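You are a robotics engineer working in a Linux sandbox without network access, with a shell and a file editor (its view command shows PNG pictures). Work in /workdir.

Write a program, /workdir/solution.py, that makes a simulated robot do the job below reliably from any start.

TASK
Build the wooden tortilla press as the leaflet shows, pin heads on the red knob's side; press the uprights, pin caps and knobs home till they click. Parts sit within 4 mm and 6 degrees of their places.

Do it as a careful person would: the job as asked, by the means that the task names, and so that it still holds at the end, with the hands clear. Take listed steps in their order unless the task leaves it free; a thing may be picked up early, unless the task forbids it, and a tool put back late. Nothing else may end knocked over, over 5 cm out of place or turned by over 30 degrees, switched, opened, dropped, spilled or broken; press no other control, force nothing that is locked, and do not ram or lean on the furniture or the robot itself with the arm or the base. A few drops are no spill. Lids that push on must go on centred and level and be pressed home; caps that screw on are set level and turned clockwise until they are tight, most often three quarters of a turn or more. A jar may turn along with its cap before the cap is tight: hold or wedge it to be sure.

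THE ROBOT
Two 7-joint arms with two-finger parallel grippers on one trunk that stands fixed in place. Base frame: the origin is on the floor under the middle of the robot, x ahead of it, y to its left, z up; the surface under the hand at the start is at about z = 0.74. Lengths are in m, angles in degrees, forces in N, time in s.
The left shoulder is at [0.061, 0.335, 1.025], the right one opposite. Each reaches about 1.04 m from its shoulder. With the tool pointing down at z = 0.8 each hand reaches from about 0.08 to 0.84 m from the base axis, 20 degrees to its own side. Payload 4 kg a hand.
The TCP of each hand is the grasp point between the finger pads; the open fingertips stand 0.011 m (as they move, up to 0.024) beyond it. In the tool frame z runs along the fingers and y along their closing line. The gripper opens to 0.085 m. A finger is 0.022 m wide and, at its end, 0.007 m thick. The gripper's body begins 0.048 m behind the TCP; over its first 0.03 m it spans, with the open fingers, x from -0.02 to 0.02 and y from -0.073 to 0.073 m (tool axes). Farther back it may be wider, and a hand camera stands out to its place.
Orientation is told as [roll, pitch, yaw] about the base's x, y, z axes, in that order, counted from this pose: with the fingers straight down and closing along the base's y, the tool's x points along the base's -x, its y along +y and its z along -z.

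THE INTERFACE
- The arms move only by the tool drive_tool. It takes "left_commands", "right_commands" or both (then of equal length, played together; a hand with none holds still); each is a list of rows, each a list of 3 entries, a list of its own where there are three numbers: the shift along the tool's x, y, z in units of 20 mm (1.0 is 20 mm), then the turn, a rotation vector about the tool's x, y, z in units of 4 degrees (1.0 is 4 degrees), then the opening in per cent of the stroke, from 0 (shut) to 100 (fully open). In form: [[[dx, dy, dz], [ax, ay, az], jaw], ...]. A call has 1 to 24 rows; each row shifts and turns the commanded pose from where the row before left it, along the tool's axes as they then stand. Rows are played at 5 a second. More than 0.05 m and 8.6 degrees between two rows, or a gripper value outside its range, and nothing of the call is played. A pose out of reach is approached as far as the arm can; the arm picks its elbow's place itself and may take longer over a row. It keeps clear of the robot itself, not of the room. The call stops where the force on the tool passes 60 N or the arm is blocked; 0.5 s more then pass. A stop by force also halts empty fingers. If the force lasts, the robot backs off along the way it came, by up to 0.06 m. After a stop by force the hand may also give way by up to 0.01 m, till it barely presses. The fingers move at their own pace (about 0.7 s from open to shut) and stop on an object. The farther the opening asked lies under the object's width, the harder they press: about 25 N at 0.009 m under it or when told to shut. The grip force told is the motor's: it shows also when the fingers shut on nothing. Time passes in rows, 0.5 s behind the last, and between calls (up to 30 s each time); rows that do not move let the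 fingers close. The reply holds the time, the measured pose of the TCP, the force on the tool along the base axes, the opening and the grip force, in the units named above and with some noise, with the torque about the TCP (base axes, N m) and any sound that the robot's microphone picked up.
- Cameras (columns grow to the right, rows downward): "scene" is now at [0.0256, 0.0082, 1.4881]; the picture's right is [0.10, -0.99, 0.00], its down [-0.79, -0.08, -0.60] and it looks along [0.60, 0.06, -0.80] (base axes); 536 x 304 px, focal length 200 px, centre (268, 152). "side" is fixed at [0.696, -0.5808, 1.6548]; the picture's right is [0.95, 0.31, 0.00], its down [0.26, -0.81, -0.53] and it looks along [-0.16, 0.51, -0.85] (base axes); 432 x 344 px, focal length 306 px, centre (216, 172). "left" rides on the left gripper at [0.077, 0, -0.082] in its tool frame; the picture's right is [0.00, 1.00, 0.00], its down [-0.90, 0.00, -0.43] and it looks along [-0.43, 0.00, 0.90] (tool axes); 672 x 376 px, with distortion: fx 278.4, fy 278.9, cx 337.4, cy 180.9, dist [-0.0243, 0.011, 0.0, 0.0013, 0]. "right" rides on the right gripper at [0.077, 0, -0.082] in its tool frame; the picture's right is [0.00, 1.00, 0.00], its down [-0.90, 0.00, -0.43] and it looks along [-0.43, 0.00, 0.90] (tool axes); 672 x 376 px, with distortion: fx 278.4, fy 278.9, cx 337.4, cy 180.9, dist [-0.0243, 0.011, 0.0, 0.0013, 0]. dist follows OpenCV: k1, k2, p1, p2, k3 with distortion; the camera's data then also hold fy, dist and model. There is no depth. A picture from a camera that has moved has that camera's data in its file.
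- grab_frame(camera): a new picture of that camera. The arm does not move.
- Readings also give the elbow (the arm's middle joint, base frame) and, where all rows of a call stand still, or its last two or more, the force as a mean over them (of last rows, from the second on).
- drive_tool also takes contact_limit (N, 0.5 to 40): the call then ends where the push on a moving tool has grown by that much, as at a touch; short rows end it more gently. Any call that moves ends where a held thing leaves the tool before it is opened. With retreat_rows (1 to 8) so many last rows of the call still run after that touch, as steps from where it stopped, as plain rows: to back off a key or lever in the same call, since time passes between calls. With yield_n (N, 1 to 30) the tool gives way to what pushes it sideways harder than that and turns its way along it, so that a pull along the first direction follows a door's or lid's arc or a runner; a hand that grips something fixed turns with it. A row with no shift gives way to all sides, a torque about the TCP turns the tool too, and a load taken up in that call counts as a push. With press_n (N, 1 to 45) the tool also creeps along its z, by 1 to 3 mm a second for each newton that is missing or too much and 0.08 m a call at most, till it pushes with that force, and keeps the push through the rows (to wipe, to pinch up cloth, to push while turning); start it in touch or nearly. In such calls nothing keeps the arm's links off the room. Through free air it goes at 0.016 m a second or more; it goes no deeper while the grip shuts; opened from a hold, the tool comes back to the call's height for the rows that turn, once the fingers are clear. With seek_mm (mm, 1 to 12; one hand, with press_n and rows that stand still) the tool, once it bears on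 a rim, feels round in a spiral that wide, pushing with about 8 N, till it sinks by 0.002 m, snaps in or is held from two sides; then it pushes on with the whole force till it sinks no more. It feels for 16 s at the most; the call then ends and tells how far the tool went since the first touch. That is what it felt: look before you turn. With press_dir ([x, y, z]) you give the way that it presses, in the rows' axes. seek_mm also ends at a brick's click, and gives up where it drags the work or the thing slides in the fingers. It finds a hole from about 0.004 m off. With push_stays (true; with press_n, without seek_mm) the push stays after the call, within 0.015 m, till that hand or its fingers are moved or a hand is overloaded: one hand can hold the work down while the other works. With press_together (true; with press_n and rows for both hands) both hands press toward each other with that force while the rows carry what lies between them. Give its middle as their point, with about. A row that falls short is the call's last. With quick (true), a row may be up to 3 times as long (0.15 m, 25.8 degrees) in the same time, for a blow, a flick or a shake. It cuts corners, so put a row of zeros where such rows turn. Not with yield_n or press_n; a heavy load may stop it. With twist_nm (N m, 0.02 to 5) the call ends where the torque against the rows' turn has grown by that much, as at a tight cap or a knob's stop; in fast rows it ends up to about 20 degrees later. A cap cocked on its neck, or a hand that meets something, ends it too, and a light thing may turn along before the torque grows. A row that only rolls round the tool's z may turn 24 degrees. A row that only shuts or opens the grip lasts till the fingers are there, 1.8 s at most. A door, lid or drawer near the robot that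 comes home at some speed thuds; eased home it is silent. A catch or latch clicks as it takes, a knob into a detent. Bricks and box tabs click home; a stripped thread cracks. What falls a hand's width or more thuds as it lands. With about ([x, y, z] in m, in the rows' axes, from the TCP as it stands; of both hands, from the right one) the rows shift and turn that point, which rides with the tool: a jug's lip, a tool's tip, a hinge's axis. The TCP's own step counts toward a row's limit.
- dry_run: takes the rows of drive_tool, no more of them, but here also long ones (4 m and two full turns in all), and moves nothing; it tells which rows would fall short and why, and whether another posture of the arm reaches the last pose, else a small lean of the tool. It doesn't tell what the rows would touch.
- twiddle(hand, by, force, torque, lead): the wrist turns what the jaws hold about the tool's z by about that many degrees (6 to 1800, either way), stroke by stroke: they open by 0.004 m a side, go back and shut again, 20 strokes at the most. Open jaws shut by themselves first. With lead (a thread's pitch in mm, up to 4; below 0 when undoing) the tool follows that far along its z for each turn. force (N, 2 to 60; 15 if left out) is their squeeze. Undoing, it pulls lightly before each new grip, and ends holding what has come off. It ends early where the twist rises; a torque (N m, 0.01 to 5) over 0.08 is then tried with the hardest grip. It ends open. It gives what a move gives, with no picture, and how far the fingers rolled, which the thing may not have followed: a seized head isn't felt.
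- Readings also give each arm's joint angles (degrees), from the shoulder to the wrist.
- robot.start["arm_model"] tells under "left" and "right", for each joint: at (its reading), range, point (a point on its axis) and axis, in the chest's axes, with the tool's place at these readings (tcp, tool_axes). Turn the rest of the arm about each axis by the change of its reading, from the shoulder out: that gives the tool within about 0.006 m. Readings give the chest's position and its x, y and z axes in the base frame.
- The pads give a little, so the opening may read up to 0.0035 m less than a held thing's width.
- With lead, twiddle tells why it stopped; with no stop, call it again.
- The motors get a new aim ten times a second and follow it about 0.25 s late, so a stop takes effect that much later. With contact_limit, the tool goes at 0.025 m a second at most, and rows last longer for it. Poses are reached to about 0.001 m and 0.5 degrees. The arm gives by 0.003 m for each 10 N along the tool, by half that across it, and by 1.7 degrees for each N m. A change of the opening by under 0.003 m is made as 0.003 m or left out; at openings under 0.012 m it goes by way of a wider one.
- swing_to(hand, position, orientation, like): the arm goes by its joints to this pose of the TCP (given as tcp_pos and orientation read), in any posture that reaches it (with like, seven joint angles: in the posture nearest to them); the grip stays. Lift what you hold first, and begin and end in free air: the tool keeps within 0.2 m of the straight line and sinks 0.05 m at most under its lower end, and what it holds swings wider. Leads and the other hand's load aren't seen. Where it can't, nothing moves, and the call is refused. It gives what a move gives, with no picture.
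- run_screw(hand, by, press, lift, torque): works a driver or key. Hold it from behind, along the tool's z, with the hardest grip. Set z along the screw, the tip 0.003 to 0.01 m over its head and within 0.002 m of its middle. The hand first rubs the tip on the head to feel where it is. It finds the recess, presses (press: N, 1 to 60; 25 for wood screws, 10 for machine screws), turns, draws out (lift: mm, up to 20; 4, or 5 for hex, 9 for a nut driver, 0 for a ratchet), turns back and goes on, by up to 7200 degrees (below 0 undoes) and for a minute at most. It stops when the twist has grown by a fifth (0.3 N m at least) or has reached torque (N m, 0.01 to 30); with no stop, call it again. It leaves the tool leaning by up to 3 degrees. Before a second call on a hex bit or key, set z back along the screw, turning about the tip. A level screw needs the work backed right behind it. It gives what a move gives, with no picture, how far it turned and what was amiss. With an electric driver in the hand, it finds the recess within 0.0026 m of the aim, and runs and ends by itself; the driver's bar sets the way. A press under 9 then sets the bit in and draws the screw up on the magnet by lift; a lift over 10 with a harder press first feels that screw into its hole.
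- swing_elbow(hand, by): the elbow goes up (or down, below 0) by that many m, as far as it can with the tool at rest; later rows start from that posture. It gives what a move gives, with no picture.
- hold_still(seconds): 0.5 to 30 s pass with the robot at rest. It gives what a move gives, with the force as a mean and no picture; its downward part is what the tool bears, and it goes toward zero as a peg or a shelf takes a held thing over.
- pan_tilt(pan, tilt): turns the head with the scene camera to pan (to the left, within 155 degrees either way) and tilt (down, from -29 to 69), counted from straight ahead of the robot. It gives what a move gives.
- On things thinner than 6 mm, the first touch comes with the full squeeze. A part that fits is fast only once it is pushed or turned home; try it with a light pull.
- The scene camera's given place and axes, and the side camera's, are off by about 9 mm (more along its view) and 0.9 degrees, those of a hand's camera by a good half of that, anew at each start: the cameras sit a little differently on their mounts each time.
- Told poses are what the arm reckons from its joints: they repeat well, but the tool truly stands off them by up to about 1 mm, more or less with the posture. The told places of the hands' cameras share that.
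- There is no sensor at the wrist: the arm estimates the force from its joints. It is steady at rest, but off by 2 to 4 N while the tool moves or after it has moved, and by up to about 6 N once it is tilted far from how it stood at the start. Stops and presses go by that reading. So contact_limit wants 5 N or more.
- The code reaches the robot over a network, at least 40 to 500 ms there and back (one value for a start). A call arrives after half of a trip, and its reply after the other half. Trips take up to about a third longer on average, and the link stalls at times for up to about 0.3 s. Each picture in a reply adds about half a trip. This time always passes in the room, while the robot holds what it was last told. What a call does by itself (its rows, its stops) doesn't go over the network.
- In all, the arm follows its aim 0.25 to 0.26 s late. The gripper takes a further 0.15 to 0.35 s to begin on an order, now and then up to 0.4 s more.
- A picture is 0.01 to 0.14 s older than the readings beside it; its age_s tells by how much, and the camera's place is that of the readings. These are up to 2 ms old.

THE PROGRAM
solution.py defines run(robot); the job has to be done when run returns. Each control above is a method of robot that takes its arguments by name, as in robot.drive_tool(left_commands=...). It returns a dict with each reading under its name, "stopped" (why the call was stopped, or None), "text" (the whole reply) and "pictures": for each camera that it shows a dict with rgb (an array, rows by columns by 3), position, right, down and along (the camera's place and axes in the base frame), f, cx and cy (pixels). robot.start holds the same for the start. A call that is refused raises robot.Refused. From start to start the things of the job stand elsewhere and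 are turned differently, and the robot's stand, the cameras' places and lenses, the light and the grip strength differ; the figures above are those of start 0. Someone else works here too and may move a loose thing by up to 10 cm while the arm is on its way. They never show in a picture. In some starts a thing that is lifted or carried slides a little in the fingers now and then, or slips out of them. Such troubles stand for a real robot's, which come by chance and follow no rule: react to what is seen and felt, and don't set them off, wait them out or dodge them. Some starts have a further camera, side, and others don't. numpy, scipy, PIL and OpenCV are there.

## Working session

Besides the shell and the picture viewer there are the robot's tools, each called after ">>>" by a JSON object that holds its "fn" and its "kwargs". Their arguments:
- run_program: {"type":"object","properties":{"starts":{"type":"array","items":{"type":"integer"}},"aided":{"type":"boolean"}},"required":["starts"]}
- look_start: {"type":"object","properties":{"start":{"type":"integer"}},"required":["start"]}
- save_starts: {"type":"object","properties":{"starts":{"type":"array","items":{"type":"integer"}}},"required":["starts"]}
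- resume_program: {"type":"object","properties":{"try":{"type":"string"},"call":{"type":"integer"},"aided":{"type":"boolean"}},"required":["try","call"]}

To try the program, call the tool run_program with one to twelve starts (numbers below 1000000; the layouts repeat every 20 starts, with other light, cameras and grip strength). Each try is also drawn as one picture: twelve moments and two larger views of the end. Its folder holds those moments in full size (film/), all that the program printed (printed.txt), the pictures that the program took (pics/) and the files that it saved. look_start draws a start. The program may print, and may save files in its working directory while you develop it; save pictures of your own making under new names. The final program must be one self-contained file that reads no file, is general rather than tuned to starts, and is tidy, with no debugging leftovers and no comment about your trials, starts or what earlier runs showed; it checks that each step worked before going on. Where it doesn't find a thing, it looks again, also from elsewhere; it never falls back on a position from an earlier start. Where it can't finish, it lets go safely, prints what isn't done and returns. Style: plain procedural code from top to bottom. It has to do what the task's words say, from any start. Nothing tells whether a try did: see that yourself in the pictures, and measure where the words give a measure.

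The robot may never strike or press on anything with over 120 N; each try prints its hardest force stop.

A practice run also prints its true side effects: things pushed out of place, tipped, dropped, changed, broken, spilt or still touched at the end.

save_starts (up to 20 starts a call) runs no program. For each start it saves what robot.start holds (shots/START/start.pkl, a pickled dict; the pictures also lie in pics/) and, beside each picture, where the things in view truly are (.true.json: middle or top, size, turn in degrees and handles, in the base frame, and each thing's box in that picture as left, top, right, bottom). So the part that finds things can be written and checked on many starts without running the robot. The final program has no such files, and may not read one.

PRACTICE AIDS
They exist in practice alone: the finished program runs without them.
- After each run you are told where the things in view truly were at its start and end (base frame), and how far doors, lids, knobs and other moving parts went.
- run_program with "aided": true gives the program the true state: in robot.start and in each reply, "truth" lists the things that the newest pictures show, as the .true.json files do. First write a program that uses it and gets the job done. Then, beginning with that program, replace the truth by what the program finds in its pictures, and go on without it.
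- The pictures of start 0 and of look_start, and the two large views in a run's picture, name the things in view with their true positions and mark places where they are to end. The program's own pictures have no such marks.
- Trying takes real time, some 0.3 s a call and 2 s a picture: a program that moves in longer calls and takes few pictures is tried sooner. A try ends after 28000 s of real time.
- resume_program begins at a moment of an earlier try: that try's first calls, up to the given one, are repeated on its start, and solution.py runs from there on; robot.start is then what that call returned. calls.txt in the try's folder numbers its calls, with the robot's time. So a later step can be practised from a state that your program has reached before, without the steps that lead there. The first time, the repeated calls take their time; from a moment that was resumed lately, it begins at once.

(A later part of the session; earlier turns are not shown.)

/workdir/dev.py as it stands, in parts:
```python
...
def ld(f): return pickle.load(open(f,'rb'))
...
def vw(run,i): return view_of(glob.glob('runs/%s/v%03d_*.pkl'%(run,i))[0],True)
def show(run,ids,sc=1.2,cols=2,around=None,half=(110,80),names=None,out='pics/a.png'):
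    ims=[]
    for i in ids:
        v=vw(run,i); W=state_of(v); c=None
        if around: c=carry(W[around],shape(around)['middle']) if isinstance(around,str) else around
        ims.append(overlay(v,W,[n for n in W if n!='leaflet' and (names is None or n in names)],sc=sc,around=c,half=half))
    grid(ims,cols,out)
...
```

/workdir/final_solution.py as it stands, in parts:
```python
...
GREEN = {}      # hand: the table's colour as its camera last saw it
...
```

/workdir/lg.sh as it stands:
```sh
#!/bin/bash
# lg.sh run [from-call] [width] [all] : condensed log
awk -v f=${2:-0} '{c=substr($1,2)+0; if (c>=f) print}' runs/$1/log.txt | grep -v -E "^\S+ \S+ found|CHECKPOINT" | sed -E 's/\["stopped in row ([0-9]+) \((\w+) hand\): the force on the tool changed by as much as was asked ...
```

```bash
cd /workdir; cat p3_find.py
```

```text
# ---------------------------------------------------------------- finding parts

# Shades of each material, as middle and spread of log(r / g), log(r * b / g ** 2) and log(g),
# all counted from the table's own green.
SHADES = {
    "table": [((0.01, 0.01, -0.1), (0.035, 0.035, 0.35)), ((0.07, 0.12, 0.2), (0.025, 0.04, 0.15))],
    "wood": [((0.52, 0.34, -0.45), (0.06, 0.07, 0.3)), ((0.36, 0.40, 0.0), (0.06, 0.045, 0.2))],
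    "dark": [((0.45, 0.38, -1.0), (0.06, 0.06, 0.22)), ((0.36, 0.38, -0.7), (0.05, 0.04, 0.15))],
    "pale": [((0.31, 0.17, 0.05), (0.04, 0.04, 0.25))],
    "white": [((0.16, 0.28, 0.3), (0.035, 0.03, 0.22))],
    "brass": [((0.44, -0.32, -0.3), (0.07, 0.12, 0.35)), ((0.2, -0.05, 0.5), (0.07, 0.1, 0.17))],
    "steel": [((0.19, 0.29, -0.1), (0.04, 0.04, 0.4))],
    "red": [((1.1, 1.08, -0.8), (0.17, 0.16, 0.4))],
    "green": [((-0.52, -0.92, -0.15), (0.12, 0.2, 0.35))],
}
MATERIALS = list(SHADES)
SEARCH_CORNER, SEARCH_SIZE = np.array([0.15, -0.75]), np.array([0.95, 1.55])
SOCKETS = [shift(x, SOCKET_Y, 0) for x in SOCKET_X]
PIN_HOLES = [shift(x, -0.005, -0.022) for x in SOCKET_X[2:]]
RESTING = {"cheek": (turn(EY, 90), turn(EX, 90), np.eye(4)), "post": (turn(EY, 90), turn(EX, 90), np.eye(4)),
           "cap": (np.eye(4), turn(EX, 90), turn(EX, 180)),
           "red knob": (np.eye(4), turn(EX, 78), turn(EX, 180)), "green knob": (np.eye(4), turn(EX, 65), turn(EX, 180)),
           "long pin": (turn(EX, 86),), "short pin": (turn(EX, 85),)}
ROUND = ("cap", "red knob", "green knob", "long pin", "short pin")
HINGED = ("plate", "lever")
FLOORED = ("base", "block", "board", "leaflet")
GREEN = {}      # hand: the table's colour as its camera last saw it


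def likeness(view):
    """For each material, how well each pixel suits it, from 0 to 1."""
    if "likeness" not in view:
        logs = np.log(cv2.GaussianBlur(view["rgb"], (0, 0), 0.8) + 8)
        tint = np.dstack([logs[..., 0] - logs[..., 1], logs[..., 0] + logs[..., 2] - 2 * logs[..., 1], logs[..., 1]])
        green = tint[(tint[..., 0] < -0.05) & (tint[..., 0] > -0.35) & (tint[..., 1] < -0.12) & (tint[..., 2] > 3.9)]
        if len(green) > 0.06 * tint[..., 0].size or view["hand"] not in GREEN:
            GREEN[view["hand"]] = np.median(green, axis=0) if len(green) else np.median(tint, axis=(0, 1))
        tint -= GREEN[view["hand"]]
        off = [np.min([(((tint - np.float32(middle)) / np.float32(spread)) ** 2).sum(2) for middle, spread in shades], axis=0)
               for shades in SHADES.values()]
        view["likeness"] = (1 / (1 + (np.array(off) / 10) ** 2)).astype(np.float16)
    return view["likeness"]


def paint(canvas, view, corners, value):
    pixels, local = project(view, corners)
    if local[:, 2].max() > 0.02:
        cv2.fillConvexPoly(canvas, cv2.convexHull(np.clip(pixels, -9999, 9999).round().astype(np.int32)), value)


def expected(view, poses, level=9.0):
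    """The material that each pixel should show, as far as things are known; -1 where it tells nothing,
    as on the hands and on things above the level."""
    canvas = np.full(view["rgb"].shape[:2], -1 if "outline" in TABLE else 0, np.int16)
    if "outline" in TABLE:
        outline = TABLE["outline"] - 0.012 * unit(TABLE["outline"] - TABLE["outline"].mean(0))
        rim = np.linspace(outline, np.roll(outline, 1, axis=0), 30).reshape(-1, 3)
        ahead = project(view, rim)[1][:, 2] > 0.03
        if ahead.any():
            paint(canvas, view, rim[ahead], 0)
    for height, name in sorted((carry(pose, shape(n)["middle"])[2] * (n != "leaflet"), n) for n, pose in poses.items()):
        value = -1 if name == "leaflet" or height > level else MATERIALS.index(shape(name)["colour"])
        for body in shape(name)["solids"]:
            corners = body["corners"] + 0.15 * (name == "leaflet") * (body["corners"] - body["middle"])
            paint(canvas, view, carry(poses[name], corners), value)
    for pose, body in hand_solids(view):
        paint(canvas, view, carry(pose, body["corners"]), -1)
    return canvas


def evidence(view, colour, poses, level=9.0):
    """For each pixel, how much better the colour explains it than what is known; and whether it tells at all."""
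    known, like = expected(view, poses, level), likeness(view)
    lead = like[MATERIALS.index(colour)].astype(np.float32) - np.take_along_axis(like, np.maximum(known, 0)[None], 0)[0]
    return np.dstack([lead * (known >= 0), known >= 0]).astype(np.float32)


def from_above(views, maps, corner, cells, cell, levels):
    """The mean of the views' maps over a level grid, taken at each of the heights."""
    total = 0
    for view, image in zip(views, maps):
        lens = view["lens"] @ inv(camera(view))[:3]
        for z in levels:
            warp = lens @ [[0, cell, corner[0]], [cell, 0, corner[1]], [0, 0, z], [0, 0, 1]]
            ahead = warp[2, 0] * np.arange(cells[1]) + warp[2, 1] * np.arange(cells[0])[:, None] + warp[2, 2] > 0.03
            total = total + ahead[..., None] * cv2.warpPerspective(image, warp, (cells[1], cells[0]),
                                                                   flags=cv2.INTER_LINEAR | cv2.WARP_INVERSE_MAP)
    return total[..., 0] / (total[..., 1] + 0.3 * len(levels))


def find_table(views):
    """Notes the outline of the green top."""
    TABLE.pop("outline", None)
    maps = [np.dstack([likeness(view)[0] * (expected(view, {}) == 0), expected(view, {}) == 0]).astype(np.float32) for view in views]
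    green = from_above(views, maps, SEARCH_CORNER, (SEARCH_SIZE / 0.004).astype(int), 0.004, [TABLE["z"]]) > 0.4
    green = cv2.morphologyEx(green.astype(np.uint8), cv2.MORPH_OPEN, np.ones((5, 5)))
    hull = cv2.convexHull(np.argwhere(green).astype(np.int32))[:, 0] * 0.004 + SEARCH_CORNER
    TABLE["outline"] = np.column_stack([hull, np.full(len(hull), TABLE["z"])])


def footprint(name, pose, cell):
    """A template of what the part covers from above, about its middle, with a rim that counts against it."""
    half = int(np.linalg.norm(shape(name)["size"]) / 2 / cell) + 4
    mask = np.zeros((2 * half + 1, 2 * half + 1), np.uint8)
    for body in shape(name)["solids"]:
        cells = ((body["corners"] - shape(name)["middle"]) @ pose[:2, :3].T / cell + half)[:, ::-1]
        cv2.fillConvexPoly(mask, cv2.convexHull((cells * 16).round().astype(np.int32)), 1, shift=4)
    return (1.3 * mask - 0.3 * cv2.dilate(mask, np.ones((5, 5)))).astype(np.float32) / mask.sum()


def patches(views, maps, zone):
    """The spots where the colour shows within the zone, the largest first: the middle of each, and its box."""
    cells = np.ceil((zone[1] - zone[0]) / 0.005).astype(int)
    lead = np.max([from_above(views, maps, zone[0], cells, 0.005, [TABLE["z"] + z]) for z in (0.012, 0.04, 0.07)], axis=0)
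    spots = (cv2.blur(lead.astype(np.float32), (2, 2)) > 0.17).astype(np.uint8)
    count, labels, boxes, _ = cv2.connectedComponentsWithStats(cv2.dilate(spots, np.ones((9, 9))))
    weights, *moments = (np.bincount(labels.ravel(), ((spots * lead ** 2 + 1e-9) * by).ravel(), count) for by in (1, *np.indices(cells)))
    return [(zone[0] + 0.005 * np.array(moments)[:, k] / weights[k], zone[0] + 0.005 * np.cumsum(boxes[k, :4].reshape(2, 2), 0)[:, ::-1])
            for k in 1 + np.argsort(-weights[1:])]


def guesses(name, views, maps, top, zone, count):
    """Poses in which the part would rest on something and cover the most of its colour."""
    part, found = shape(name), []
    cell = 0.005 if part["size"][:2].min() > 0.1 else 0.0025
    for corner, far in [zone] if name in FLOORED else [patch[1] for patch in patches(views, maps, zone)[:4]]:
        cells = np.ceil((far - corner) / cell).astype(int)
        spots = corner + cell * np.indices(cells).transpose(1, 2, 0)
        support = cv2.medianBlur(height_at(top, spots), 5)
        for rest in RESTING.get(kind(name), [np.eye(4)]):
            corners = (part["corners"] - part["middle"]) @ rest[:3, :3].T
            under, height = -corners[:, 2].min(), np.ptp(corners[:, 2])
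            plain = kind(name) in ROUND and abs(rest[2, 2]) > 0.99
            yaws = np.linspace(0, 360, 1 if plain else 2 * int(np.clip(np.ptp(corners[:, :2]) * 200, 12, 45)), endpoint=False)
            yaws = yaws[np.abs(yaws - 270) < 45] if name == "leaflet" else yaws
            turned = [turn(EZ, yaw) @ rest for yaw in yaws]
            for level in TABLE["z"] + np.array([0.002, 0.03, 0.06]):
                carried = np.abs(support - level) < 0.015
                if not carried.any():
                    continue
                shares = np.array([0.0] if name == "leaflet" else [0.3] if name == "plate" else [0.3, 0.6, 0.9])
                lead = from_above(views, maps, corner, cells, cell, level + height * shares).astype(np.float32)
                scores = carried * np.array([cv2.filter2D(lead, -1, footprint(name, pose, cell), borderType=cv2.BORDER_CONSTANT)
                                             for pose in turned])
                for _ in range(count):
                    k, i, j = np.unravel_index(scores.argmax(), scores.shape)
                    place = frame(at=np.append(spots[i, j], support[i, j] + under))
                    found.append((scores[k, i, j] * np.sqrt(np.prod(np.ptp(corners[:, :2], axis=0))),
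                                  place @ turned[k] @ frame(at=-part["middle"])))
                    scores[np.abs((yaws - yaws[k] + 180) % 360 - 180) < 22, max(i - 4, 0):i + 5, max(j - 4, 0):j + 5] = 0
    found.sort(key=lambda f: -f[0])
    return [pose for score, pose in found[:2 * count] if score > 0.3 * max(found[0][0], 0.002)]


def clearance(name, points):
    """About how far points in the part's frame are outside it; below 0 within it."""
    return np.min([(points @ body["planes"][:, :3].T + body["planes"][:, 3]).max(1) for body in shape(name)["solids"]], axis=0)


def probes(name, rim, chance):
    """Points within the part and in a rim around it, counted from its middle, and what each counts for."""
    points = chance.uniform(-1, 1, (6000, 3)) * (shape(name)["size"] / 2 + rim)
    out = clearance(name, points + shape(name)["middle"])
    return np.vstack([points[out < 0][:120], points[(out > 0.3 * rim) & (out < rim)][:120]]), np.repeat([1, -0.5], 120) / 120


def tumbles(name, views, maps, top, spot, count=6):
    """Poses of any tilt near the spot, in which the part fills the space where its colour shows from all sides."""
    size, chance = np.linalg.norm(shape(name)["size"]), np.random.default_rng(0)
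    cell, half = 0.0012 + size / 80, 0.03 + 0.6 * size
    corner, cells = np.append(spot[:2] - half, TABLE["z"] - cell), (int(2 * half / cell),) * 2
    levels = np.arange(corner[2], spot[2] + 0.1, cell)
    space = np.stack([from_above(views, maps, corner, cells, cell, [z]) for z in levels], axis=2)
    support = height_at(cv2.erode(top, np.ones((5, 5))), corner[:2] + cell * np.indices(cells).transpose(1, 2, 0))
    space[levels < support[..., None] - 0.001] = -0.5
    points, weights = probes(name, 3 * cell, chance)

    def score(rotations, places):
        at = ((points @ rotations.transpose(0, 2, 1) + places[:, None] - corner) / cell + 0.5).astype(int)
        return space.ravel()[np.ravel_multi_index(np.moveaxis(at, 2, 0), space.shape, mode="clip")] @ weights

    likely = np.maximum(space.ravel().astype(float), 0) ** 3 + 1e-12
    rotations = Rotation.from_quat(chance.normal(size=(6000, 4))).as_matrix()
    places = corner + cell * np.transpose(np.unravel_index(chance.choice(len(likely), 6000, p=likely / likely.sum()), space.shape))
    places -= (rotations @ points[chance.integers(0, 120, 6000), :, None])[..., 0]
    scores = score(rotations, places)
    for scale in np.geomspace(1, 0.1, 120):
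        keep = np.argsort(-scores)[:int(100 + 500 * scale ** 2)]
        rotations, places, scores = rotations[keep], places[keep], scores[keep]
        spread = scale * chance.random((len(keep), 2, 3)) ** 2 * chance.normal(size=(len(keep), 2, 3))
        turned, shifted = rotations @ Rotation.from_rotvec(1.5 * spread[:, 0]).as_matrix(), places + (0.01 + 0.2 * size) * spread[:, 1]
        tried = score(turned, shifted)
        better = tried > scores
        rotations[better], places[better], scores[better] = turned[better], shifted[better], tried[better]
    found = []
    for k in np.argsort(-scores):
        pose = frame(rotations[k], places[k]) @ frame(at=-shape(name)["middle"])
        if len(found) < count and all(unlike(name, pose, other) for other in found):
            found.append(pose)
    return found


def unlike(name, a, b):
    """Whether two poses of the part differ by more than a fit of its edges would mend."""
    ends = shape(name)["middle"] + np.diag(shape(name)["size"])[2 * (kind(name) in ROUND):] / 2
    return np.linalg.norm(carry(a, ends) - carry(b, ends), axis=1).max() > 0.005


def seats(name, poses):
    """Poses in which the part would stand in the socket block."""
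    if "block" not in poses:
        return []
    if name in PIN_SHAFT:
        return [poses["block"] @ hole @ shift(0, 0, PIN_SHAFT[name]) for hole in PIN_HOLES]
    return [poses["block"] @ socket for socket in SOCKETS] if kind(name) in ("cheek", "post") else []


def coverage(name, pose, views, maps):
    """The mean evidence for the part's colour inside its outline."""
    total = np.zeros(2)
    for view, image in zip(views, maps):
        mask = np.zeros(image.shape[:2], np.uint8)
        for body in shape(name)["solids"]:
            paint(mask, view, carry(pose, body["corners"]), 1)
        total += image[mask > 0].sum(0)
    return total[0] / (total[1] + 30)


def slack(name, pose):
    """How far a part that was found by its colour may yet have to move."""
    if name == "lever":
        return freedom((0.004, 0.005, 0.002), (1, 5, 2), pose[:3, :3])
    if name in FLOORED:
        return freedom((0.005, 0.005, 0), (0, 0, 3)) * (4 if name == "leaflet" else 1)
    if name == "plate":
        return freedom((0.005, 0.005, 0.001), (0.3, 0.3, 3))
    return freedom((0.004, 0.004, 0.001), (1.5, 1.5, 8))


def with_riders(name, pose):
    """The part's pose, and for the base those of all that is built on it."""
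    return {name: pose, **{rider: pose @ seat for rider, seat in BUILT.items() if name == "base"}}


def overlaps(name, pose, poses):
    """Whether the part would lie within another one of the same material."""
    return any(np.mean(clearance(other, carry(inv(poses[other]) @ pose, shape(name)["at"])) < 0.001) > 0.5 for other in poses
               if other != name and shape(other)["colour"] == shape(name)["colour"] != "wood")


def judge(name, pose, views, maps, poses, reaches, free=None, likely=False):
    """Fits the part from this pose on; returns how well it then suits the pictures, its name and the pose.
    In a likely pose its colour counts for less, and that of steel, which mirrors what is around it, not at all."""
    group = with_riders(name, pose)
    fitted, ((hits, count),) = fit(views, {**poses, **group}, [(list(group), slack(name, pose) if free is None else free)], reaches)
    quality = hits / max(count, 1) * hits / (hits + 10)
    if name != "leaflet" and not (likely and name in PIN_SHAFT):
        quality *= np.clip(0.4 + 0.4 * likely + 2 * coverage(name, fitted[name], views, maps), 0, 1)
    return quality * (not overlaps(name, fitted[name], poses)), name, fitted[name]


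def search(names, views, poses, zone, reaches=(5, 4, 3, 2, 1.5, 1.5), count=8):
    """The best find of any one of the named parts within the zone: its quality, name and pose."""
    finds, top = [(0, None, None)], heights({} if names[0] in FLOORED else poses)
    for name in {kind(n): n for n in names[::-1]}.values():
        maps = [evidence(view, shape(name)["colour"], poses) for view in views]
        finds += [judge(name, pose, views, maps, poses, reaches, likely=name in PIN_SHAFT) for pose in seats(name, poses)]
        for pose in guesses(name, views, maps, top, zone, count):
            quality, _, pose = judge(name, pose, views, maps, poses, reaches)
            finds.append((quality * (0.75 if shape(name)["colour"] != "dark" and pose[2, 2] < 0.9 else 1), name, pose))
    return max(finds, key=lambda find: find[0])


def hole_shows(name, pose, views, poses):
    """How clearly the views show the cap's hole where this pose has it; below 0 where that end is plain."""
    part, total = shape(name), 0.0
    for view in views:
        index = visible_edges(view, name, {**poses, name: pose})
        index = index[np.linalg.norm(part["at"][index, :2], axis=1) < 0.005]
        if len(index):
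            strength = match_edges(view, carry(pose, part["at"][index]), part["along"][index] @ pose[:3, :3].T, 2)[1]
            total += (strength - 0.08).sum() * (unit(camera(view)[:3, 3] - pose[:3, 3]) @ pose[:3, 2]) ** 2
    return total


def make_out(name, views, poses, spot, hints):
    """The best fit near the spot, however the part may lie there: its quality, name and pose."""
    maps, top = [evidence(view, shape(name)["colour"], poses) for view in views], heights(poses)
    zone = spot[:2] + np.outer((-1, 1), (1, 1)) * (0.03 + 0.6 * np.linalg.norm(shape(name)["size"]))
    free, reaches = freedom((0.003,) * 3, (min(0.4 / shape(name)["size"].max(), 12),) * 3), (8, 6, 4, 3, 2, 1.5, 1.5)
    fits = [judge(name, pose, views, maps, poses, reaches, likely=True) for pose in hints
            if np.linalg.norm(carry(pose, shape(name)["middle"]) - spot) < 0.08]
    starts, chance = guesses(name, views, maps, top, zone, 3) + tumbles(name, views, maps, top, spot), np.random.default_rng(0)
    for stage in range(3):
        fits += [judge(name, pose, views, maps, poses, reaches, free) for pose in starts]
        fits = sorted((f for f in fits if stage == 0 or not upside_down(name, f[2])), key=lambda f: -f[0])
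        if stage == 0:
            starts = [alike for _, _, pose in fits[:2] for alike in look_alikes(name, pose)]
        else:
            starts = [twisted(pose, 0.7 * free @ chance.normal(size=6), carry(pose, shape(name)["middle"])) for _, _, pose in fits[:2] * 4]
    dbg("make out", name, spot, np.array([f[0] for f in fits[:12:2]]).round(2))
    quality, _, pose = fits[0]
    if kind(name) == "cap":
        pose = max(look_alikes(name, pose), key=lambda alike: hole_shows(name, alike, views, poses))
    return quality, name, pose


def refit(name, views, poses, starts, free=None):
    """The quality and the pose of the part's best fit from any of these poses on."""
    others = {n: pose for n, pose in poses.items() if n not in with_riders(name, starts[0])}
    maps = [evidence(view, shape(name)["colour"], others, carry(starts[0], shape(name)["middle"])[2] + 0.002) for view in views]
    fits = [judge(name, pose, views, maps, others, reaches, free, True)
            for pose in starts for reaches in ((4, 3, 2, 1.5, 1.5), (10, 7, 5, 3, 2, 1.5, 1.5))]
    return max(fits, key=lambda f: f[0])[::2]


def upside_down(name, pose):
    """The plate and the lever don't come to lie so."""
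    return name in HINGED and pose[2, 2] < -0.6


def look_alikes(name, pose):
    """The pose, and those that the part's outline can hardly be told from."""
    pivot, yaws, rolls = shape(name)["middle"], (0, 180), (0,)
    if name == "plate":
        pivot, yaws, rolls = 0.01 * EZ, (0, 90, 180, 270), (0, 180)
    elif name == "lever":
        pivot, rolls = pivot * EY, (0, 90, 180, 270)
    elif name not in FLOORED:
        yaws, rolls = (0, 90), (0, 180)
    alikes = [pose @ frame(at=pivot) @ turn(EZ, yaw) @ turn(EY, roll) @ frame(at=-pivot) for yaw in yaws for roll in rolls]
    return [alike for alike in alikes if not upside_down(name, alike)]
```

```bash
cd /workdir; sed -n 328,362p p5_c_task.py; cat dbg.py; cat dev.py; cat main.py; cat mkck.py
```

```text
def bring(job):
    """Takes the held part over its place. Returns the hand, and notes in the job the part's turn about its axis,
    how far short of home the fingers must stop, and their opening for letting go."""
    hand, = HELD
    park(OTHER[hand])
    name, maps = load(hand), ground(load(hand))
    (cost,), ((waiting, inmost),), (opening,) = at_goal(hand, name, [actual_grasp(hand)], goal_of(job), maps)
    dbg("bring", name, cost, opening, lean_of(waiting))
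    need(np.isfinite(cost), f"the {name} can't go to its place in this grip")
    off = inv(goal_of(job)) @ inmost @ HELD[hand][1]
    job.update(spin=frame(off[:3, :3]), short=off[2, 3], opening=opening)
    hover = moved(waiting, 0.025 * EZ)
    vantages = [hover]
    if name == "plate":     # it hides the base from straight above
        vantages = [moved(hover, PARTS["base"][:3, :3] @ (x, 0.015, 0)) for x in (0.1, -0.1)]
        vantages = [moved(pose, EZ * max(0, 0.02 - headroom(maps[-1], pose[None] @ HELD[hand][1], part_cloud(name))[0]))
                    for pose in sorted(vantages, key=lambda pose: np.linalg.norm(pose[:3, 3] - ARM[hand]["shoulder"]))]
    need(any(go(hand, [pose, hover, waiting, inmost], maps) for pose in vantages),
         f"the {hand} arm can't get to the place of the {name}")
    return hand


def tool_for(hand, job, out):
    """The tool's pose when the held part stands so far out from its place."""
    return goal_of(job) @ shift(0, 0, out) @ job["spin"] @ inv(HELD[hand][1])


def line_up(hand, job):
    """Sets the held part just before its place, by two pictures of both."""
    out = travel(load(hand))
    sight(hand, "base", ON_BASE)
    settle(hand, moved(tool_for(hand, job, out + 0.005), 0.02 * EZ))
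    settle(hand, tool_for(hand, job, out + 0.005))
    view = sight(hand)


import pickle as _pk, time as _time
_snap0, _act0 = snap, act
_LOGF = open("log.txt", "a")
np.set_printoptions(precision=4, suppress=True, linewidth=200)
_LOG = {"n": 0, "calls": 0, "tag": ""}
def dbg(*a):
    print("[%d %.0fs/%.0f]" % (_LOG["calls"], NOW.get("clock", 0), _time.process_time()), *[np.round(x, 4) if isinstance(x, (np.ndarray, float)) else x for x in a], file=_LOGF, flush=True)
def act(control, **arguments):
    _LOG["calls"] += 1
    try:
        r = _act0(control, **arguments)
    except Exception as e:
        dbg("REFUSED", control, str(e)[:200]); raise
    extra = [l for l in r["text"].split("\n") if not l.startswith(("left_", "right_", "clock", "chest", "head pan", "stops so far", "left joints", "right joints", "truth"))]
    if control != "grab_frame" and (extra or control == "swing_to"): dbg("  ", control, {k: v for k, v in arguments.items() if "commands" not in k and k not in ("like", "position", "orientation", "press_dir")}, extra)
    return r
_dry0 = passes_dry_run
def passes_dry_run(hand, path):
    _LOG["calls"] += 1
    ok = _dry0(hand, path)
    if not ok: dbg("dry run failed", hand, path[-1][:3, 3])
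    return ok
def snap(hand):
    v = _snap0(hand)
    pic = dict(NOW["pictures"][hand]); pic["rgb"] = cv2.imencode(".png", np.asarray(pic["rgb"]))[1]
    _pk.dump(dict(pic=pic, hand=hand, r={k: x for k, x in NOW.items() if k not in ("pictures", "robot", "text", "arm_model")}, parts=dict(PARTS), held=dict(HELD), built=dict(BUILT), mount=dict(MOUNT), table=dict(TABLE), call=_LOG["calls"]),
             open("v%03d_%s%s.pkl" % (_LOG["n"], hand, _LOG["tag"]), "wb"))
    v["id"] = _LOG["n"]; _LOG["n"] += 1
    return v
_NAMES={'tortilla press base':'base','press plate':'plate','press lever':'lever','hinge cheek':'cheek','lever post':'post','long pin':'long pin','short pin':'short pin','pin cap':'cap','small red knob':'red knob','large green knob':'green knob','socket block':'block','parts board':'board','leaflet':'leaflet'}
def truth_poses(things):
    P={}
    for t in things:
        if t['name'] not in _NAMES: continue
        k=_NAMES[t['name']]; n=k
        if k in('cheek','post','cap'): n=k+(' 2' if k+' 1' in P else ' 1')
        R=turn(EZ,t['yaw'])
        if k in('cheek','post') and t['tilt']>45: R=R@turn(EY,90)
        P[n]=frame(at=t['centre'])@R@frame(at=-MODELS[k]['middle'])
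    return P

def truth_err(tag=""):
    if "truth" not in NOW: return
    out=[]
    for t in NOW["truth"]:
        k=_NAMES.get(t["name"])
        W=world(); c=[(np.linalg.norm(carry(W[n],shape(n)["middle"])-t["centre"]),n) for n in W if kind(n)==k]
        if c:
            n=min(c)[1]; out.append("%s %s"%(n,((carry(W[n],shape(n)["middle"])-t["centre"])*1000).round(1)))
    dbg("est-truth",tag,"; ".join(out))
def F(h): return np.round(NOW[h+"_force"],1)
def lean_of(p): return round(float(np.degrees(np.arccos(np.clip(-p[2,2],-1,1)))))
def grip_change(here,grip,pose):
    a=inv(here)@pose; d=a@inv(grip)
    return ((d[:3,3])*1000).round(1), np.degrees(rotvec(d[:3,:3])).round(1)
def truth_of(n):
    if n is None or "truth" not in NOW: return ""
    W=world(); m=carry(W[n],shape(n)["middle"])
    c=[t for t in NOW["truth"] if _NAMES.get(t["name"])==kind(n)]
    if not c: return n+" unseen"
    t=min(c,key=lambda t:np.linalg.norm(m-t["centre"]))
    return "%s err %s tilt %d/%d"%(n,((m-t["centre"])*1000).round(1),np.degrees(np.arccos(np.clip(W[n][2,2],-1,1))),t["tilt"])
def checkpoint(tag,**more):
    _pk.dump(dict(LOST=LOST,HOME=HOME,PARTS=PARTS,HELD=HELD,BUILT=BUILT,TABLE=TABLE,MOUNT=MOUNT,GREEN=GREEN,ARM=ARM,NOW={k:v for k,v in NOW.items() if k.endswith((" jaw"," grasp"," lifted"," origin"))},calls=_LOG["calls"],n=_LOG["n"],more=more),open("ck%04d.pkl"%_LOG["calls"],"wb")); dbg("CHECKPOINT",tag)
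def restore(robot):
    import base64; d=_pk.loads(base64.b64decode(_CK))
    NOW.update(robot.start,robot=robot)
    for k in "PARTS HELD BUILT TABLE MOUNT GREEN ARM NOW".split(): globals()[k].update(d[k])
    HOME.extend(d["HOME"]); LOST.update(d.get("LOST",{}))
    _LOG["calls"]=d["calls"]; _LOG["n"]=d["n"]; return d["more"]
def rel(job,hand,name=None):
    p=inv(goal_of(job))@world()[name or HELD[hand][0]]
    return "%s %s"%((p[:3,3]*1000).round(1),np.degrees(rotvec(p[:3,:3])).round(1) if kind(name or HELD[hand][0]) in("plate","lever") else np.degrees(p[:2,2]).round(1))
def dev_start(robot, steps):
    if "_CK" in globals(): steps += restore(robot)["steps"]
    if "_MORE" in globals(): del steps[len(HOME) + _MORE:]
    return "start"
import pickle,glob,sys,time
def dbg(*a): pass
for _f in ('p1_geom.py','p2_fit.py','p3_find.py','p4_arm.py')+tuple(sorted(glob.glob('p5_*.py'))): exec(compile(open(_f).read(),_f,'exec'))
np.set_printoptions(precision=4,suppress=True,linewidth=170)
def ld(f): return pickle.load(open(f,'rb'))
def tool_of(r,h): return frame(Rotation.from_euler('xyz',r[h+'_orientation'],degrees=True).as_matrix()@TOOL_DOWN,r[h+'_tcp_pos'])
def old_view(f):
    d=ld(f); h='left' if '_left' in f else 'right'
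    v=make_view(h,d['pic'],{k:tool_of(d['r'],k) for k in HANDS},{k:d['r'][k+'_finger_gap'] for k in HANDS}); v['file']=f; v['pic']=d['pic']; return v
def overlay(view,poses,names,sc=4,around=None,half=(110,80),hands=False,gamma=0.7,dots=True):
    im=(255*(view['rgb'][:,:,::-1]/255.)**gamma).astype(np.uint8)
    if around is None: c=np.array([336,188]); half=(336,188)
    else: c=np.round(project(view,np.array([around],float))[0][0]).astype(int)
    o=c-half
    M=np.array([[sc,0,-o[0]*sc],[0,sc,-o[1]*sc]],float)
    im=cv2.warpAffine(im,M,(int(2*half[0]*sc),int(2*half[1]*sc)),flags=cv2.INTER_CUBIC)
    for n in names:
        i=visible_edges(view,n,poses)
        if len(i)==0: continue
        px=project(view,carry(poses[n],shape(n)['at'][i]))[0]
        for p in (px-o)*sc: cv2.circle(im,tuple(np.round(p*8).astype(int)),8 if sc>2 else 5,(255,255,0),-1,cv2.LINE_AA,3)
    if hands:
        for pose,b in hand_solids(view):
            px,l=project(view,carry(pose,b['corners']))
            if l[:,2].min()>0.006: cv2.polylines(im,[cv2.convexHull(((px-o)*sc).astype(np.int32))],True,(0,255,255),1)
    return im
def grid(ims,cols,out='pics/a.png'):
    ims=list(ims); H=max(i.shape[0] for i in ims); W=max(i.shape[1] for i in ims)
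    ims=[np.pad(i,((0,H-i.shape[0]),(0,W-i.shape[1]),(0,0))) for i in ims]
    while len(ims)%cols: ims.append(ims[0]*0)
    cv2.imwrite(out,np.vstack([np.hstack(ims[i:i+cols]) for i in range(0,len(ims),cols)]))
NAMES={'tortilla press base':'base','press plate':'plate','press lever':'lever','hinge cheek':'cheek','lever post':'post','long pin':'long pin','short pin':'short pin','pin cap':'cap','small red knob':'red knob','large green knob':'green knob','socket block':'block','parts board':'board','leaflet':'leaflet'}
def truth_poses(things):
    "poses from truth; lying uprights get a guessed roll"
    P={}
    for t in things:
        if t['name'] not in NAMES: continue
        k=NAMES[t['name']]; n=k
        if k in('cheek','post','cap'): n=k+(' 2' if k+' 1' in P else ' 1')
        R=turn(EZ,t['yaw'])
        if k in('cheek','post') and t['tilt']>45: R=R@turn(EY,90)
        P[n]=frame(at=t['centre'])@R@frame(at=-MODELS[k]['middle'])
    return P
def start_truth(s):
    import json; T={}
    for f in glob.glob(f'shots/{s}/pics/*.true.json'):
        for t in json.load(open(f))['things']: T[(t['name'],tuple(t['centre']))]=t
    return [T[k] for k in sorted(T)]
def view_of(f,use_axes=False):
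    d=ld(f); pic=dict(d['pic']); pic['rgb']=cv2.imdecode(pic['rgb'],1); h=d['hand']
    tools={k:tool_of(d['r'],k) for k in HANDS}
    if use_axes: tools[h][:3,:3]=Rotation.from_matrix(np.array([pic['right'],pic['down'],pic['along']]).T@CAMERA_AXES.T).as_matrix()
    v=make_view(h,pic,tools,{k:d['r'][k+'_finger_gap'] for k in HANDS}); v['file']=f; v['d']=d; v['pic']=pic; return v
def views_of(run,pat='*',**k): return [view_of(f,**k) for f in sorted(glob.glob(f'runs/{run}*/v[0-9]*{pat}.pkl'))]
def survey_views(s): return [view_of(f,True) for f in sorted(glob.glob('runs/00[78]_start%d/v*.pkl'%s))]
LAB=ld('labels.pkl')
def places(B):
    X=turn(EY,90); X2=turn(EY,-90)
    return [('cheek 1',B@shift(-CHEEK_X,SLOT_Y,0)),('cheek 2',B@shift(CHEEK_X,SLOT_Y,0)),('plate',B),('long pin',B@shift(.043,SLOT_Y,.02)@X),('cap 1',B@shift(-.044,SLOT_Y,.02)@X2),('red knob',B@frame(at=PLATE_PEG)),
     ('post 1',B@shift(-POST_X,-SLOT_Y,0)),('post 2',B@shift(POST_X,-SLOT_Y,0)),('lever',B@shift(0,-SLOT_Y,.06)),('short pin',B@shift(.031,-SLOT_Y,.06)@X),('cap 2',B@shift(-.032,-SLOT_Y,.06)@X2),('green knob',B@shift(0,-SLOT_Y,.06)@frame(at=LEVER_PEG))]
def setup(s):
    L,M,T=LAB[s]; F,M=ld('found%d.pkl'%s); MOUNT.update(M); GREEN.clear(); find_table(survey_views(s))
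    load_arms(ld('shots/%d/start.pkl'%s)); PARTS.clear(); PARTS.update(F)
    if PARTS['lever'][2,2]<0.99: PARTS['lever']=L['lever']
def state_of(v):
    d=v['d']; MOUNT.update(d['mount']); PARTS.clear(); PARTS.update(d['parts']); TABLE.update(d['table']); HELD.clear(); HELD.update(d['held']); BUILT.clear(); BUILT.update(d.get('built',{}))
    return {**PARTS,**{n:v['tools'][h]@g for h,(n,g) in HELD.items()}}
def vw(run,i): return view_of(glob.glob('runs/%s/v%03d_*.pkl'%(run,i))[0],True)
def show(run,ids,sc=1.2,cols=2,around=None,half=(110,80),names=None,out='pics/a.png'):
    ims=[]
    for i in ids:
        v=vw(run,i); W=state_of(v); c=None
        if around: c=carry(W[around],shape(around)['middle']) if isinstance(around,str) else around
        ims.append(overlay(v,W,[n for n in W if n!='leaflet' and (names is None or n in names)],sc=sc,around=c,half=half))
    grid(ims,cols,out)
def view_at(run,call):
    for f in sorted(glob.glob('runs/%s/v*.pkl'%run)):
        if ld(f)['call']==call: return view_of(f,True)
def parts_of(name,views,poses,free=None):
    others={n:p for n,p in poses.items() if n not in with_riders(name,poses[name])}; g=with_riders(name,poses[name])
    maps=[evidence(v,shape(name)['colour'],others,carry(poses[name],shape(name)['middle'])[2]+.002) for v in views]
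    fitted,((h,c),)=fit(views,{**others,**g},[(list(g),slack(name,poses[name]) if free is None else free)],(4,3,2,1.5,1.5))
    return 'hits %d/%d cov %.2f'%(h,c,coverage(name,fitted[name],views,maps)),fitted
def hitmap(v,W,name,sc=8,half=(40,35),names=None):
    c=carry(W[name],shape(name)['middle']); im=overlay(v,W,[],sc=sc,around=c,half=half)
    o=np.round(project(v,np.array([c]))[0][0]).astype(int)-half
    for n in names or [name]:
        i=visible_edges(v,n,W)
        if not len(i): continue
        pts=carry(W[n],shape(n)['at'][i])
        off,st,_=match_edges(v,pts,shape(n)['along'][i]@W[n][:3,:3].T,1.5)
        for p,a,s in zip((project(v,pts)[0]-o)*sc,off,st):
            cv2.circle(im,tuple(np.round(p).astype(int)),2,(255,255,0) if s>0.03 and abs(a)<1 else (255,0,255) if s>0.03 else (0,0,255),-1)
    return im
def topview(P,mark=(),x=(0.25,0.9),y=(-0.55,0.55),sc=1):
    top=heights(P); i0,i1=((np.array(x)-MAP_CORNER[0])/CELL).astype(int); j0,j1=((np.array(y)-MAP_CORNER[1])/CELL).astype(int)
    im=cv2.applyColorMap(np.uint8(np.clip((top-0.74)/0.12,0,1)**.6*255),cv2.COLORMAP_VIRIDIS)
    for n in mark: im[heights({n:P[n]})>0.741,2]=255
    if 'outline' in TABLE: cv2.polylines(im,[((TABLE['outline'][:,:2]-MAP_CORNER)/CELL)[:,::-1].astype(np.int32)],True,(255,255,255))
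    return cv2.resize(im[i0:i1,j0:j1][::-1,::-1].copy(),None,fx=sc,fy=sc)
MOST_TROUBLES = 4
"""mkck.py run viewid : checkpoint at that picture"""
import sys,glob,pickle
run,i=sys.argv[1],int(sys.argv[2])
v=pickle.load(open(glob.glob('runs/%s/v%03d_*.pkl'%(run,i))[0],'rb'))
f=[f for f in sorted(glob.glob('runs/%s/ck*.pkl'%run)) if int(f[-8:-4])<=v['call']][-1]
d=pickle.load(open(f,'rb'))
d.update(PARTS=v['parts'],HELD=v['held'],BUILT=v['built'],calls=v['call'],n=i+1)
d['NOW']={k:x for k,x in v['r'].items() if k.endswith((" jaw"," grasp"," origin"))}
pickle.dump(d,open('ck.pkl','wb')); print(f,v['call'])
```

```bash
cd /workdir; ls runs/034_start79/ | head -150 | tr '\n' ' '; cat > q.py <<'E'
from dev import *
run='034_start79'
GREEN.update(ld(sorted(glob.glob('runs/%s/ck*.pkl'%run))[-1])['GREEN'])
show(run,[101,102,104,106,107,108],sc=1.0)
for i in (100,101,102,103,107,108):
    v=vw(run,i); print(i,v['d']['call'],[ (t['name'],np.round(t['centre'],4),t['yaw'],t['tilt']) for t in v['d']['r'].get('truth',[]) if 'plate' in t['name'] or 'base' in t['name']])
E
python3 q.py
```

```text
calls.txt ck0071.pkl ck0152.pkl ck0206.pkl ck0245.pkl ck0420.pkl ck0576.pkl ck0706.pkl film film.png log.txt pics printed.txt solution.py v000_left.pkl v001_left.pkl v002_left.pkl v003_right.pkl v004_right.pkl v005_right.pkl v006_right.pkl v007_right.pkl v008_right.pkl v009_right.pkl v010_left.pkl v011_left.pkl v012_left.pkl v013_left.pkl v014_left.pkl v015_left.pkl v016_right.pkl v017_right.pkl v018_right.pkl v019_right.pkl v020_right.pkl v021_right.pkl v022_right.pkl v023_right.pkl v024_right.pkl v025_right.pkl v026_right.pkl v027_right.pkl v028_right.pkl v029_right.pkl v030_right.pkl v031_right.pkl v032_right.pkl v033_right.pkl v034_right.pkl v035_right.pkl v036_right.pkl v037_right.pkl v038_right.pkl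 v039_right.pkl v040_right.pkl v041_right.pkl v042_right.pkl v043_right.pkl v044_right.pkl v045_left.pkl v046_right.pkl v047_right.pkl v048_right.pkl v049_left.pkl v050_left.pkl v051_left.pkl v052_right.pkl v053_left.pkl v054_right.pkl v055_left.pkl v056_left.pkl v057_left.pkl v058_right.pkl v059_right.pkl v060_right.pkl v061_right.pkl v062_right.pkl v063_right.pkl v064_right.pkl v065_left.pkl v066_left.pkl v067_left.pkl v068_left.pkl v069_left.pkl v070_left.pkl v071_left.pkl v072_left.pkl v073_left.pkl v074_right.pkl v075_right.pkl v076_right.pkl v077_right.pkl v078_right.pkl v079_right.pkl v080_right.pkl v081_left.pkl v082_left.pkl v083_left.pkl v084_left.pkl v085_left.pkl v086_left.pkl v087_left.pkl v088_left.pkl v089_left.pkl v090_left.pkl v091_left.pkl v092_left.pkl v093_left.pkl v094_left.pkl v095_left.pkl v096_left.pkl v097_left.pkl v098_left.pkl v099_left.pkl v100_left.pkl v101_right.pkl v102_right.pkl v103_left.pkl v104_left.pkl v105_left.pkl v106_right.pkl v107_right.pkl v108_right.pkl v109_left.pkl v110_left.pkl v111_left.pkl v112_left.pkl v113_right.pkl v114_right.pkl v115_right.pkl v116_right.pkl v117_left.pkl v118_left.pkl v119_left.pkl v120_left.pkl v121_right.pkl v122_right.pkl v123_right.pkl v124_right.pkl 100 576 [('tortilla press base', array([ 0.564, -0.034,  0.756]), 109.0, 0), ('press plate', array([ 0.543, -0.041,  0.795]), 108.0, 0)]
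101 584 [('tortilla press base', array([ 0.564, -0.034,  0.756]), 109.0, 0), ('press plate', array([ 0.543, -0.041,  0.795]), 108.0, 0)]
102 595 [('tortilla press base', array([ 0.564, -0.034,  0.756]), 109.0, 0), ('press plate', array([ 0.543, -0.041,  0.845]), 108.0, 0)]
103 605 [('tortilla press base', array([ 0.564, -0.034,  0.756]), 109.0, 0), ('press plate', array([ 0.542, -0.039,  0.795]), 110.0, 0)]
107 624 [('tortilla press base', array([ 0.564, -0.034,  0.756]), 109.0, 0), ('press plate', array([ 0.542, -0.039,  0.795]), 110.0, 0)]
108 628 [('tortilla press base', array([ 0.564, -0.034,  0.756]), 109.0, 0), ('press plate', array([ 0.542, -0.039,  0.795]), 110.0, 0)]
```

View /workdir/pics/a.png

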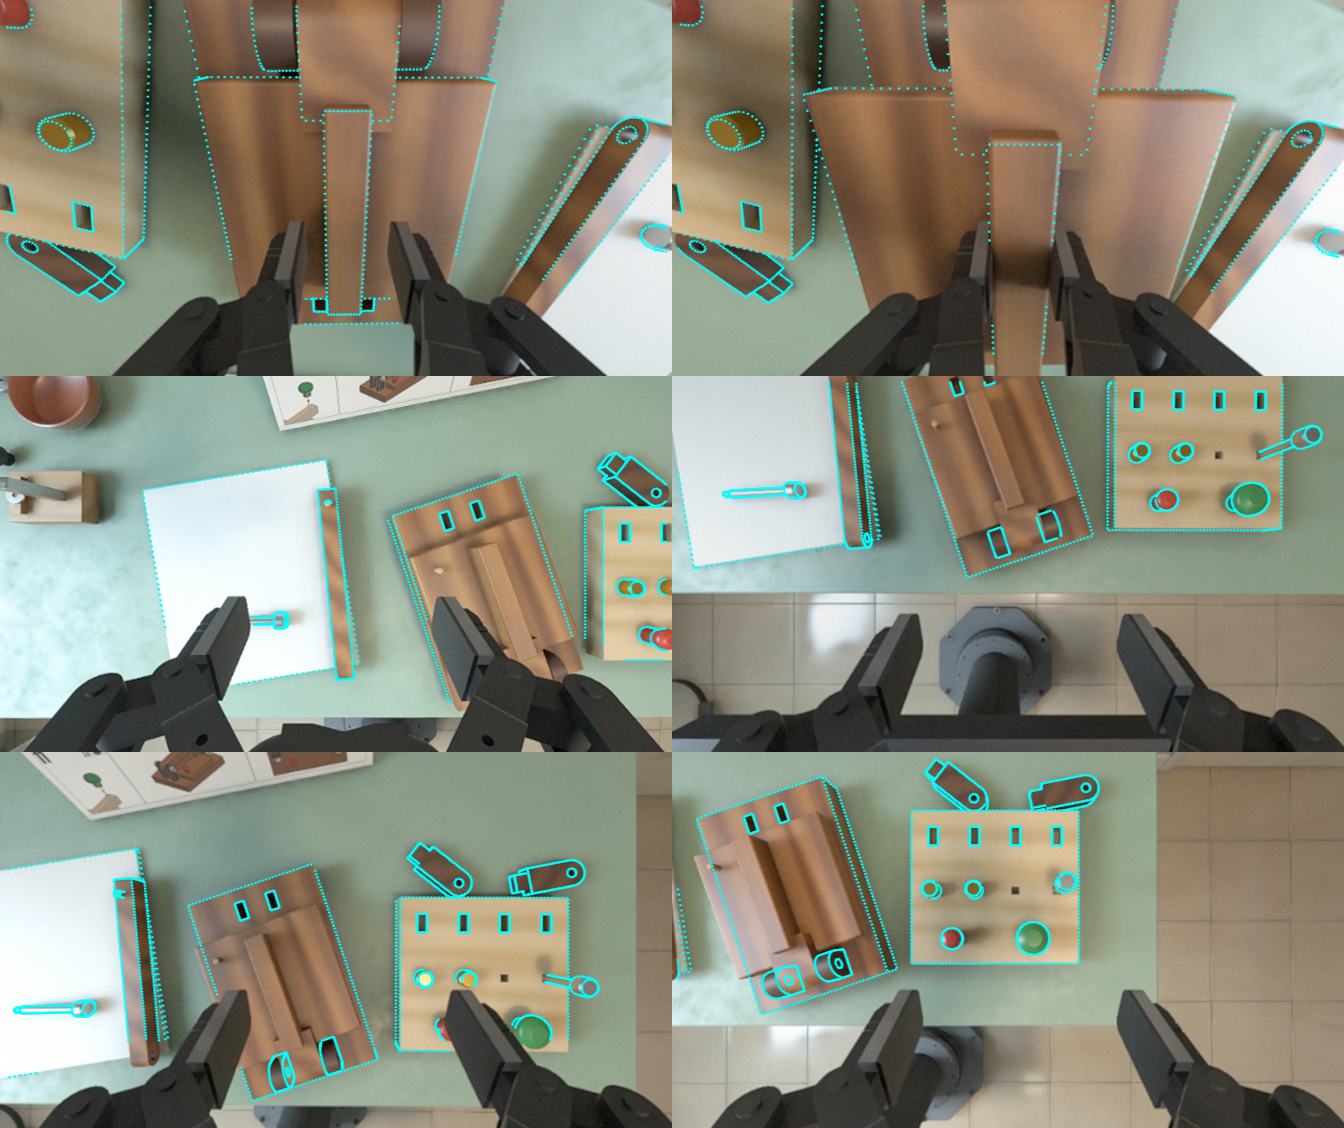

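```bash
cd /workdir; ./lg.sh 034_start81 0 200 | grep -E "STEP|TROUBLE|snap|sits|pushed|squeeze|felt|pressed|base foll|across|now" | head -90; grep -n "LOST" p*.py
```

```text
[70 112s/42] STEP 0 cheek
[150 251s/52] felt [-0.1 -0.5 1.5] [-0.1 0.3] [0.6 0.8 -0.3]
[153 254s/52] {'press_n': 36} ['heard: snap']
[153 254s/52] pressed home [-0.9 -0.3 -1.3] [0.9 0.5] [-4.8 9.8 35.8]
[158 260s/52] sits cheek 1 [-0. -0.1 0.6] [-0.1 -0. ] cheek 1 err [0.3 -0.6 -0.2] tilt 0/0
[158 260s/52] STEP 1 cheek
[236 380s/59] felt [0.1 0.3 17.7] [0.3 0.3] [1. 0.3 -2.3]
[246 396s/61] across cheek 2 [193. 231. 361. 438.] [-0.3 0. 0.5] [-0.2 -0.2 -0.2] [0.4 0.1] 37
[246 396s/61] now [-0.6 0.4 21.9] [0. 0.1] base err [-0. -0.8 0.8] tilt 0/0 cheek 2 err [-0.7 -1.2 0.7] tilt 0/0
[250 403s/61] felt [-0.2 -0. 0.6] [0.1 0.3] [1.1 2.5 3.4]
[253 406s/61] {'press_n': 36} ['heard: snap']
[253 406s/61] pressed home [-0.7 -0.2 -2.5] [1.6 0.3] [-0.4 9.2 36.2]
[258 412s/61] sits cheek 2 [-0. 0.1 -0.3] [0. 0.] cheek 2 err [-0.4 -0.9 0.6] tilt 0/0
[258 412s/61] STEP 2 plate
[291 464s/66] felt [-0.1 0.1 -0.6] [-0. -0. -0.3] [1.6 -1.3 -4.7]
[298 471s/67] sits plate [0. -0.1 -0.2] [0. 0. 0.2] plate err [-0.1 -0.3 0. ] tilt 0/0
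[298 471s/67] STEP 3 long pin
[330 516s/70] felt [0.3 0.8 11.8] [-0.1 0. ] [-0.4 4.8 0.1]
[338 524s/70] sits long pin [1. 0.2 15.6] [-0. -0.8] long pin err [-1. -1.8 -0.4] tilt 89/89
[349 537s/71] pushed [0. 0. 0.4] [0. -0.] [-0.6 5.9 -1.9]
[354 542s/71] sits long pin [1.3 0.4 6.1] [0. -0.9] long pin err [-2.2 -1.6 -0.7] tilt 90/89
[354 542s/71] TROUBLE the long pin isn't fully in its place 
[405 610s/77] STEP 3 long pin
[415 625s/78] pushed [0. 0. -0.6] [-0. 0.] [1. 3. -0.8]
[420 630s/78] sits long pin [0.7 0.3 0.1] [0.1 0. ] long pin err [-0. -0.5 -0.4] tilt 90/89
[420 630s/78] STEP 4 cap
[450 674s/82] pushed [0. -0. -0.5] [-0. 0.] [0.6 1.1 -0.5]
[464 690s/84] felt [-0.1 -0.6 0.9] [0.4 0. ] [1.8 -4.9 -1.3]
[467 693s/84] {} ['heard: snap']
[467 693s/84] squeeze 14 (([-3. , 14. , 1.2]), ([1.4, -6.9, -0. ]), ([0.4781, 0.1473, 0.8015])) (([1.5, -14.9, 0.5]), ([-1.4, 6.9, 0. ]), ([0.5011, -0.0039, 0.8079]))
[476 703s/84] sits cap 1 [0.1 -0.1 -0. ] [-0. 0.] cap 1 err [-1. 0.6 -0.9] tilt 90/89
[476 703s/84] STEP 5 red knob
[510 748s/87] felt [0.1 -0.6 11.5] [0.2 -0.1] [2. 0.3 -3.1]
[520 763s/90] across red knob [66. 90. 417. 516.] [-0.1 -0.1 -0.3] [-0.1 0.5 0. ] [0.4 0. ] 79
[520 763s/90] now [-0.6 -0.6 17. ] [0.7 -0.2] plate err [-1.2 -0.5 -0. ] tilt 0/0 red knob err [-0.4 -1.4 0.3] tilt 0/3
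[524 770s/90] felt [-0.3 -0.6 3.7] [0.3 -0. ] [1.4 2.4 0.3]
[527 774s/90] {'press_n': 36} ['heard: snap']
[527 774s/90] pressed home [-0.7 -0.6 -5.2] [0.9 0.2] [-6.8 4.4 36.7]
[532 780s/91] sits red knob [0.9 -0.5 0.9] [0. -0.] red knob err [-0.4 -1.1 -0.7] tilt 0/0
[532 780s/91] STEP 6 post
[579 862s/101] felt [0.3 0.5 0.8] [0.3 -0. ] [3.6 -1.9 0.1]
[582 865s/101] {'press_n': 36} ['heard: snap']
[582 865s/101] pressed home [2.6 -0.5 -23.5] [-1.1 0.4] [-2.1 -4.2 21.5]
[587 873s/101] sits post 2 [-0.1 0. 0.2] [-0. 0.] post 2 err [0.3 -1. 0.3] tilt 0/0
[587 873s/101] STEP 7 post
[663 995s/117] felt [-0. -0.8 0.5] [0.1 0.2] [5.7 1.1 -0.5]
[666 998s/117] {'press_n': 36} ['heard: snap']
[666 998s/117] pressed home [-3.9 -0.4 -19.5] [1.2 0.1] [-2.2 2.8 27. ]
[671 1005s/118] sits post 1 [-1.8 -0.3 -0.4] [1.2 0.1] post 1 err [-0.6 -1.5 0.4] tilt 1/0
[671 1005s/118] STEP 8 lever
[702 1051s/119] felt [0.2 -1. 0.6] [-0. 0. 0.1] [0. -0.4 1.7]
[709 1057s/120] sits lever [0.5 -0.6 0.5] [-0. 0. 0.5] lever err [0.3 -0.8 -0. ] tilt 0/0
[709 1057s/120] STEP 9 short pin
[738 1104s/129] felt [-0.1 -0.6 11.1] [0.1 0.2] [1.5 2.8 -5.8]
[746 1112s/130] sits short pin [0.7 -0.4 10.6] [0. -0.] short pin err [-1.2 -1.1 0.3] tilt 90/90
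[757 1125s/131] pushed [0. 0. 0.3] [0. 0.] [-1.5 3.7 -2. ]
[762 1130s/131] sits short pin [0.8 -0.3 0.6] [0. 0.4] short pin err [-1.2 -2.1 -0. ] tilt 90/90
[762 1130s/131] STEP 10 cap
[795 1177s/134] pushed [0. 0. 0.6] [-0. 0.] [1.1 3.8 -1.7]
[809 1193s/136] felt [-0.1 -0.4 2.7] [0.2 -0.2] [3.5 -5.1 -1.9]
[812 1196s/137] {} ['heard: snap']
[812 1196s/137] squeeze 14 (([-2.9, 12.1, -0.2]), ([1.4, -6.9, -0. ]), ([0.6933, 0.1779, 0.8343])) (([1.2, -12.8, -0.8]), ([-1.4, 6.9, 0. ]), ([0.7171, 0.0495, 0.8391]))
[821 1206s/137] sits cap 2 [-0.5 0.1 -0.2] [-0. 0.] cap 2 err [-1.3 1.1 0.3] tilt 90/90
[821 1206s/137] STEP 11 green knob
[853 1251s/141] felt [-0.6 0. 1.4] [0.3 0.2] [1.7 1.9 0.9]
[856 1254s/142] {'press_n': 36} ['heard: snap']
[856 1254s/142] pressed home [-2. 0.3 -9.8] [1.7 0.3] [-5.6 5.6 37.1]
[861 1261s/142] sits green knob [-0.5 0.1 0.1] [1.7 0.2] green knob err [-0.7 -1.6 -1. ] tilt 1/0
p4_arm.py:10:LOST = {}       # the last known poses of the parts that are missing
p5_b_see.py:155:        LOST[name] = PARTS.pop(name)
p5_b_see.py:181:    hints = {name: ([LOST[name]] if name in LOST else []) + seats(name, PARTS) for name in missing}
p5_c_task.py:644:            LOST[load(hand)] = tool(hand) @ HELD[hand][1]
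```

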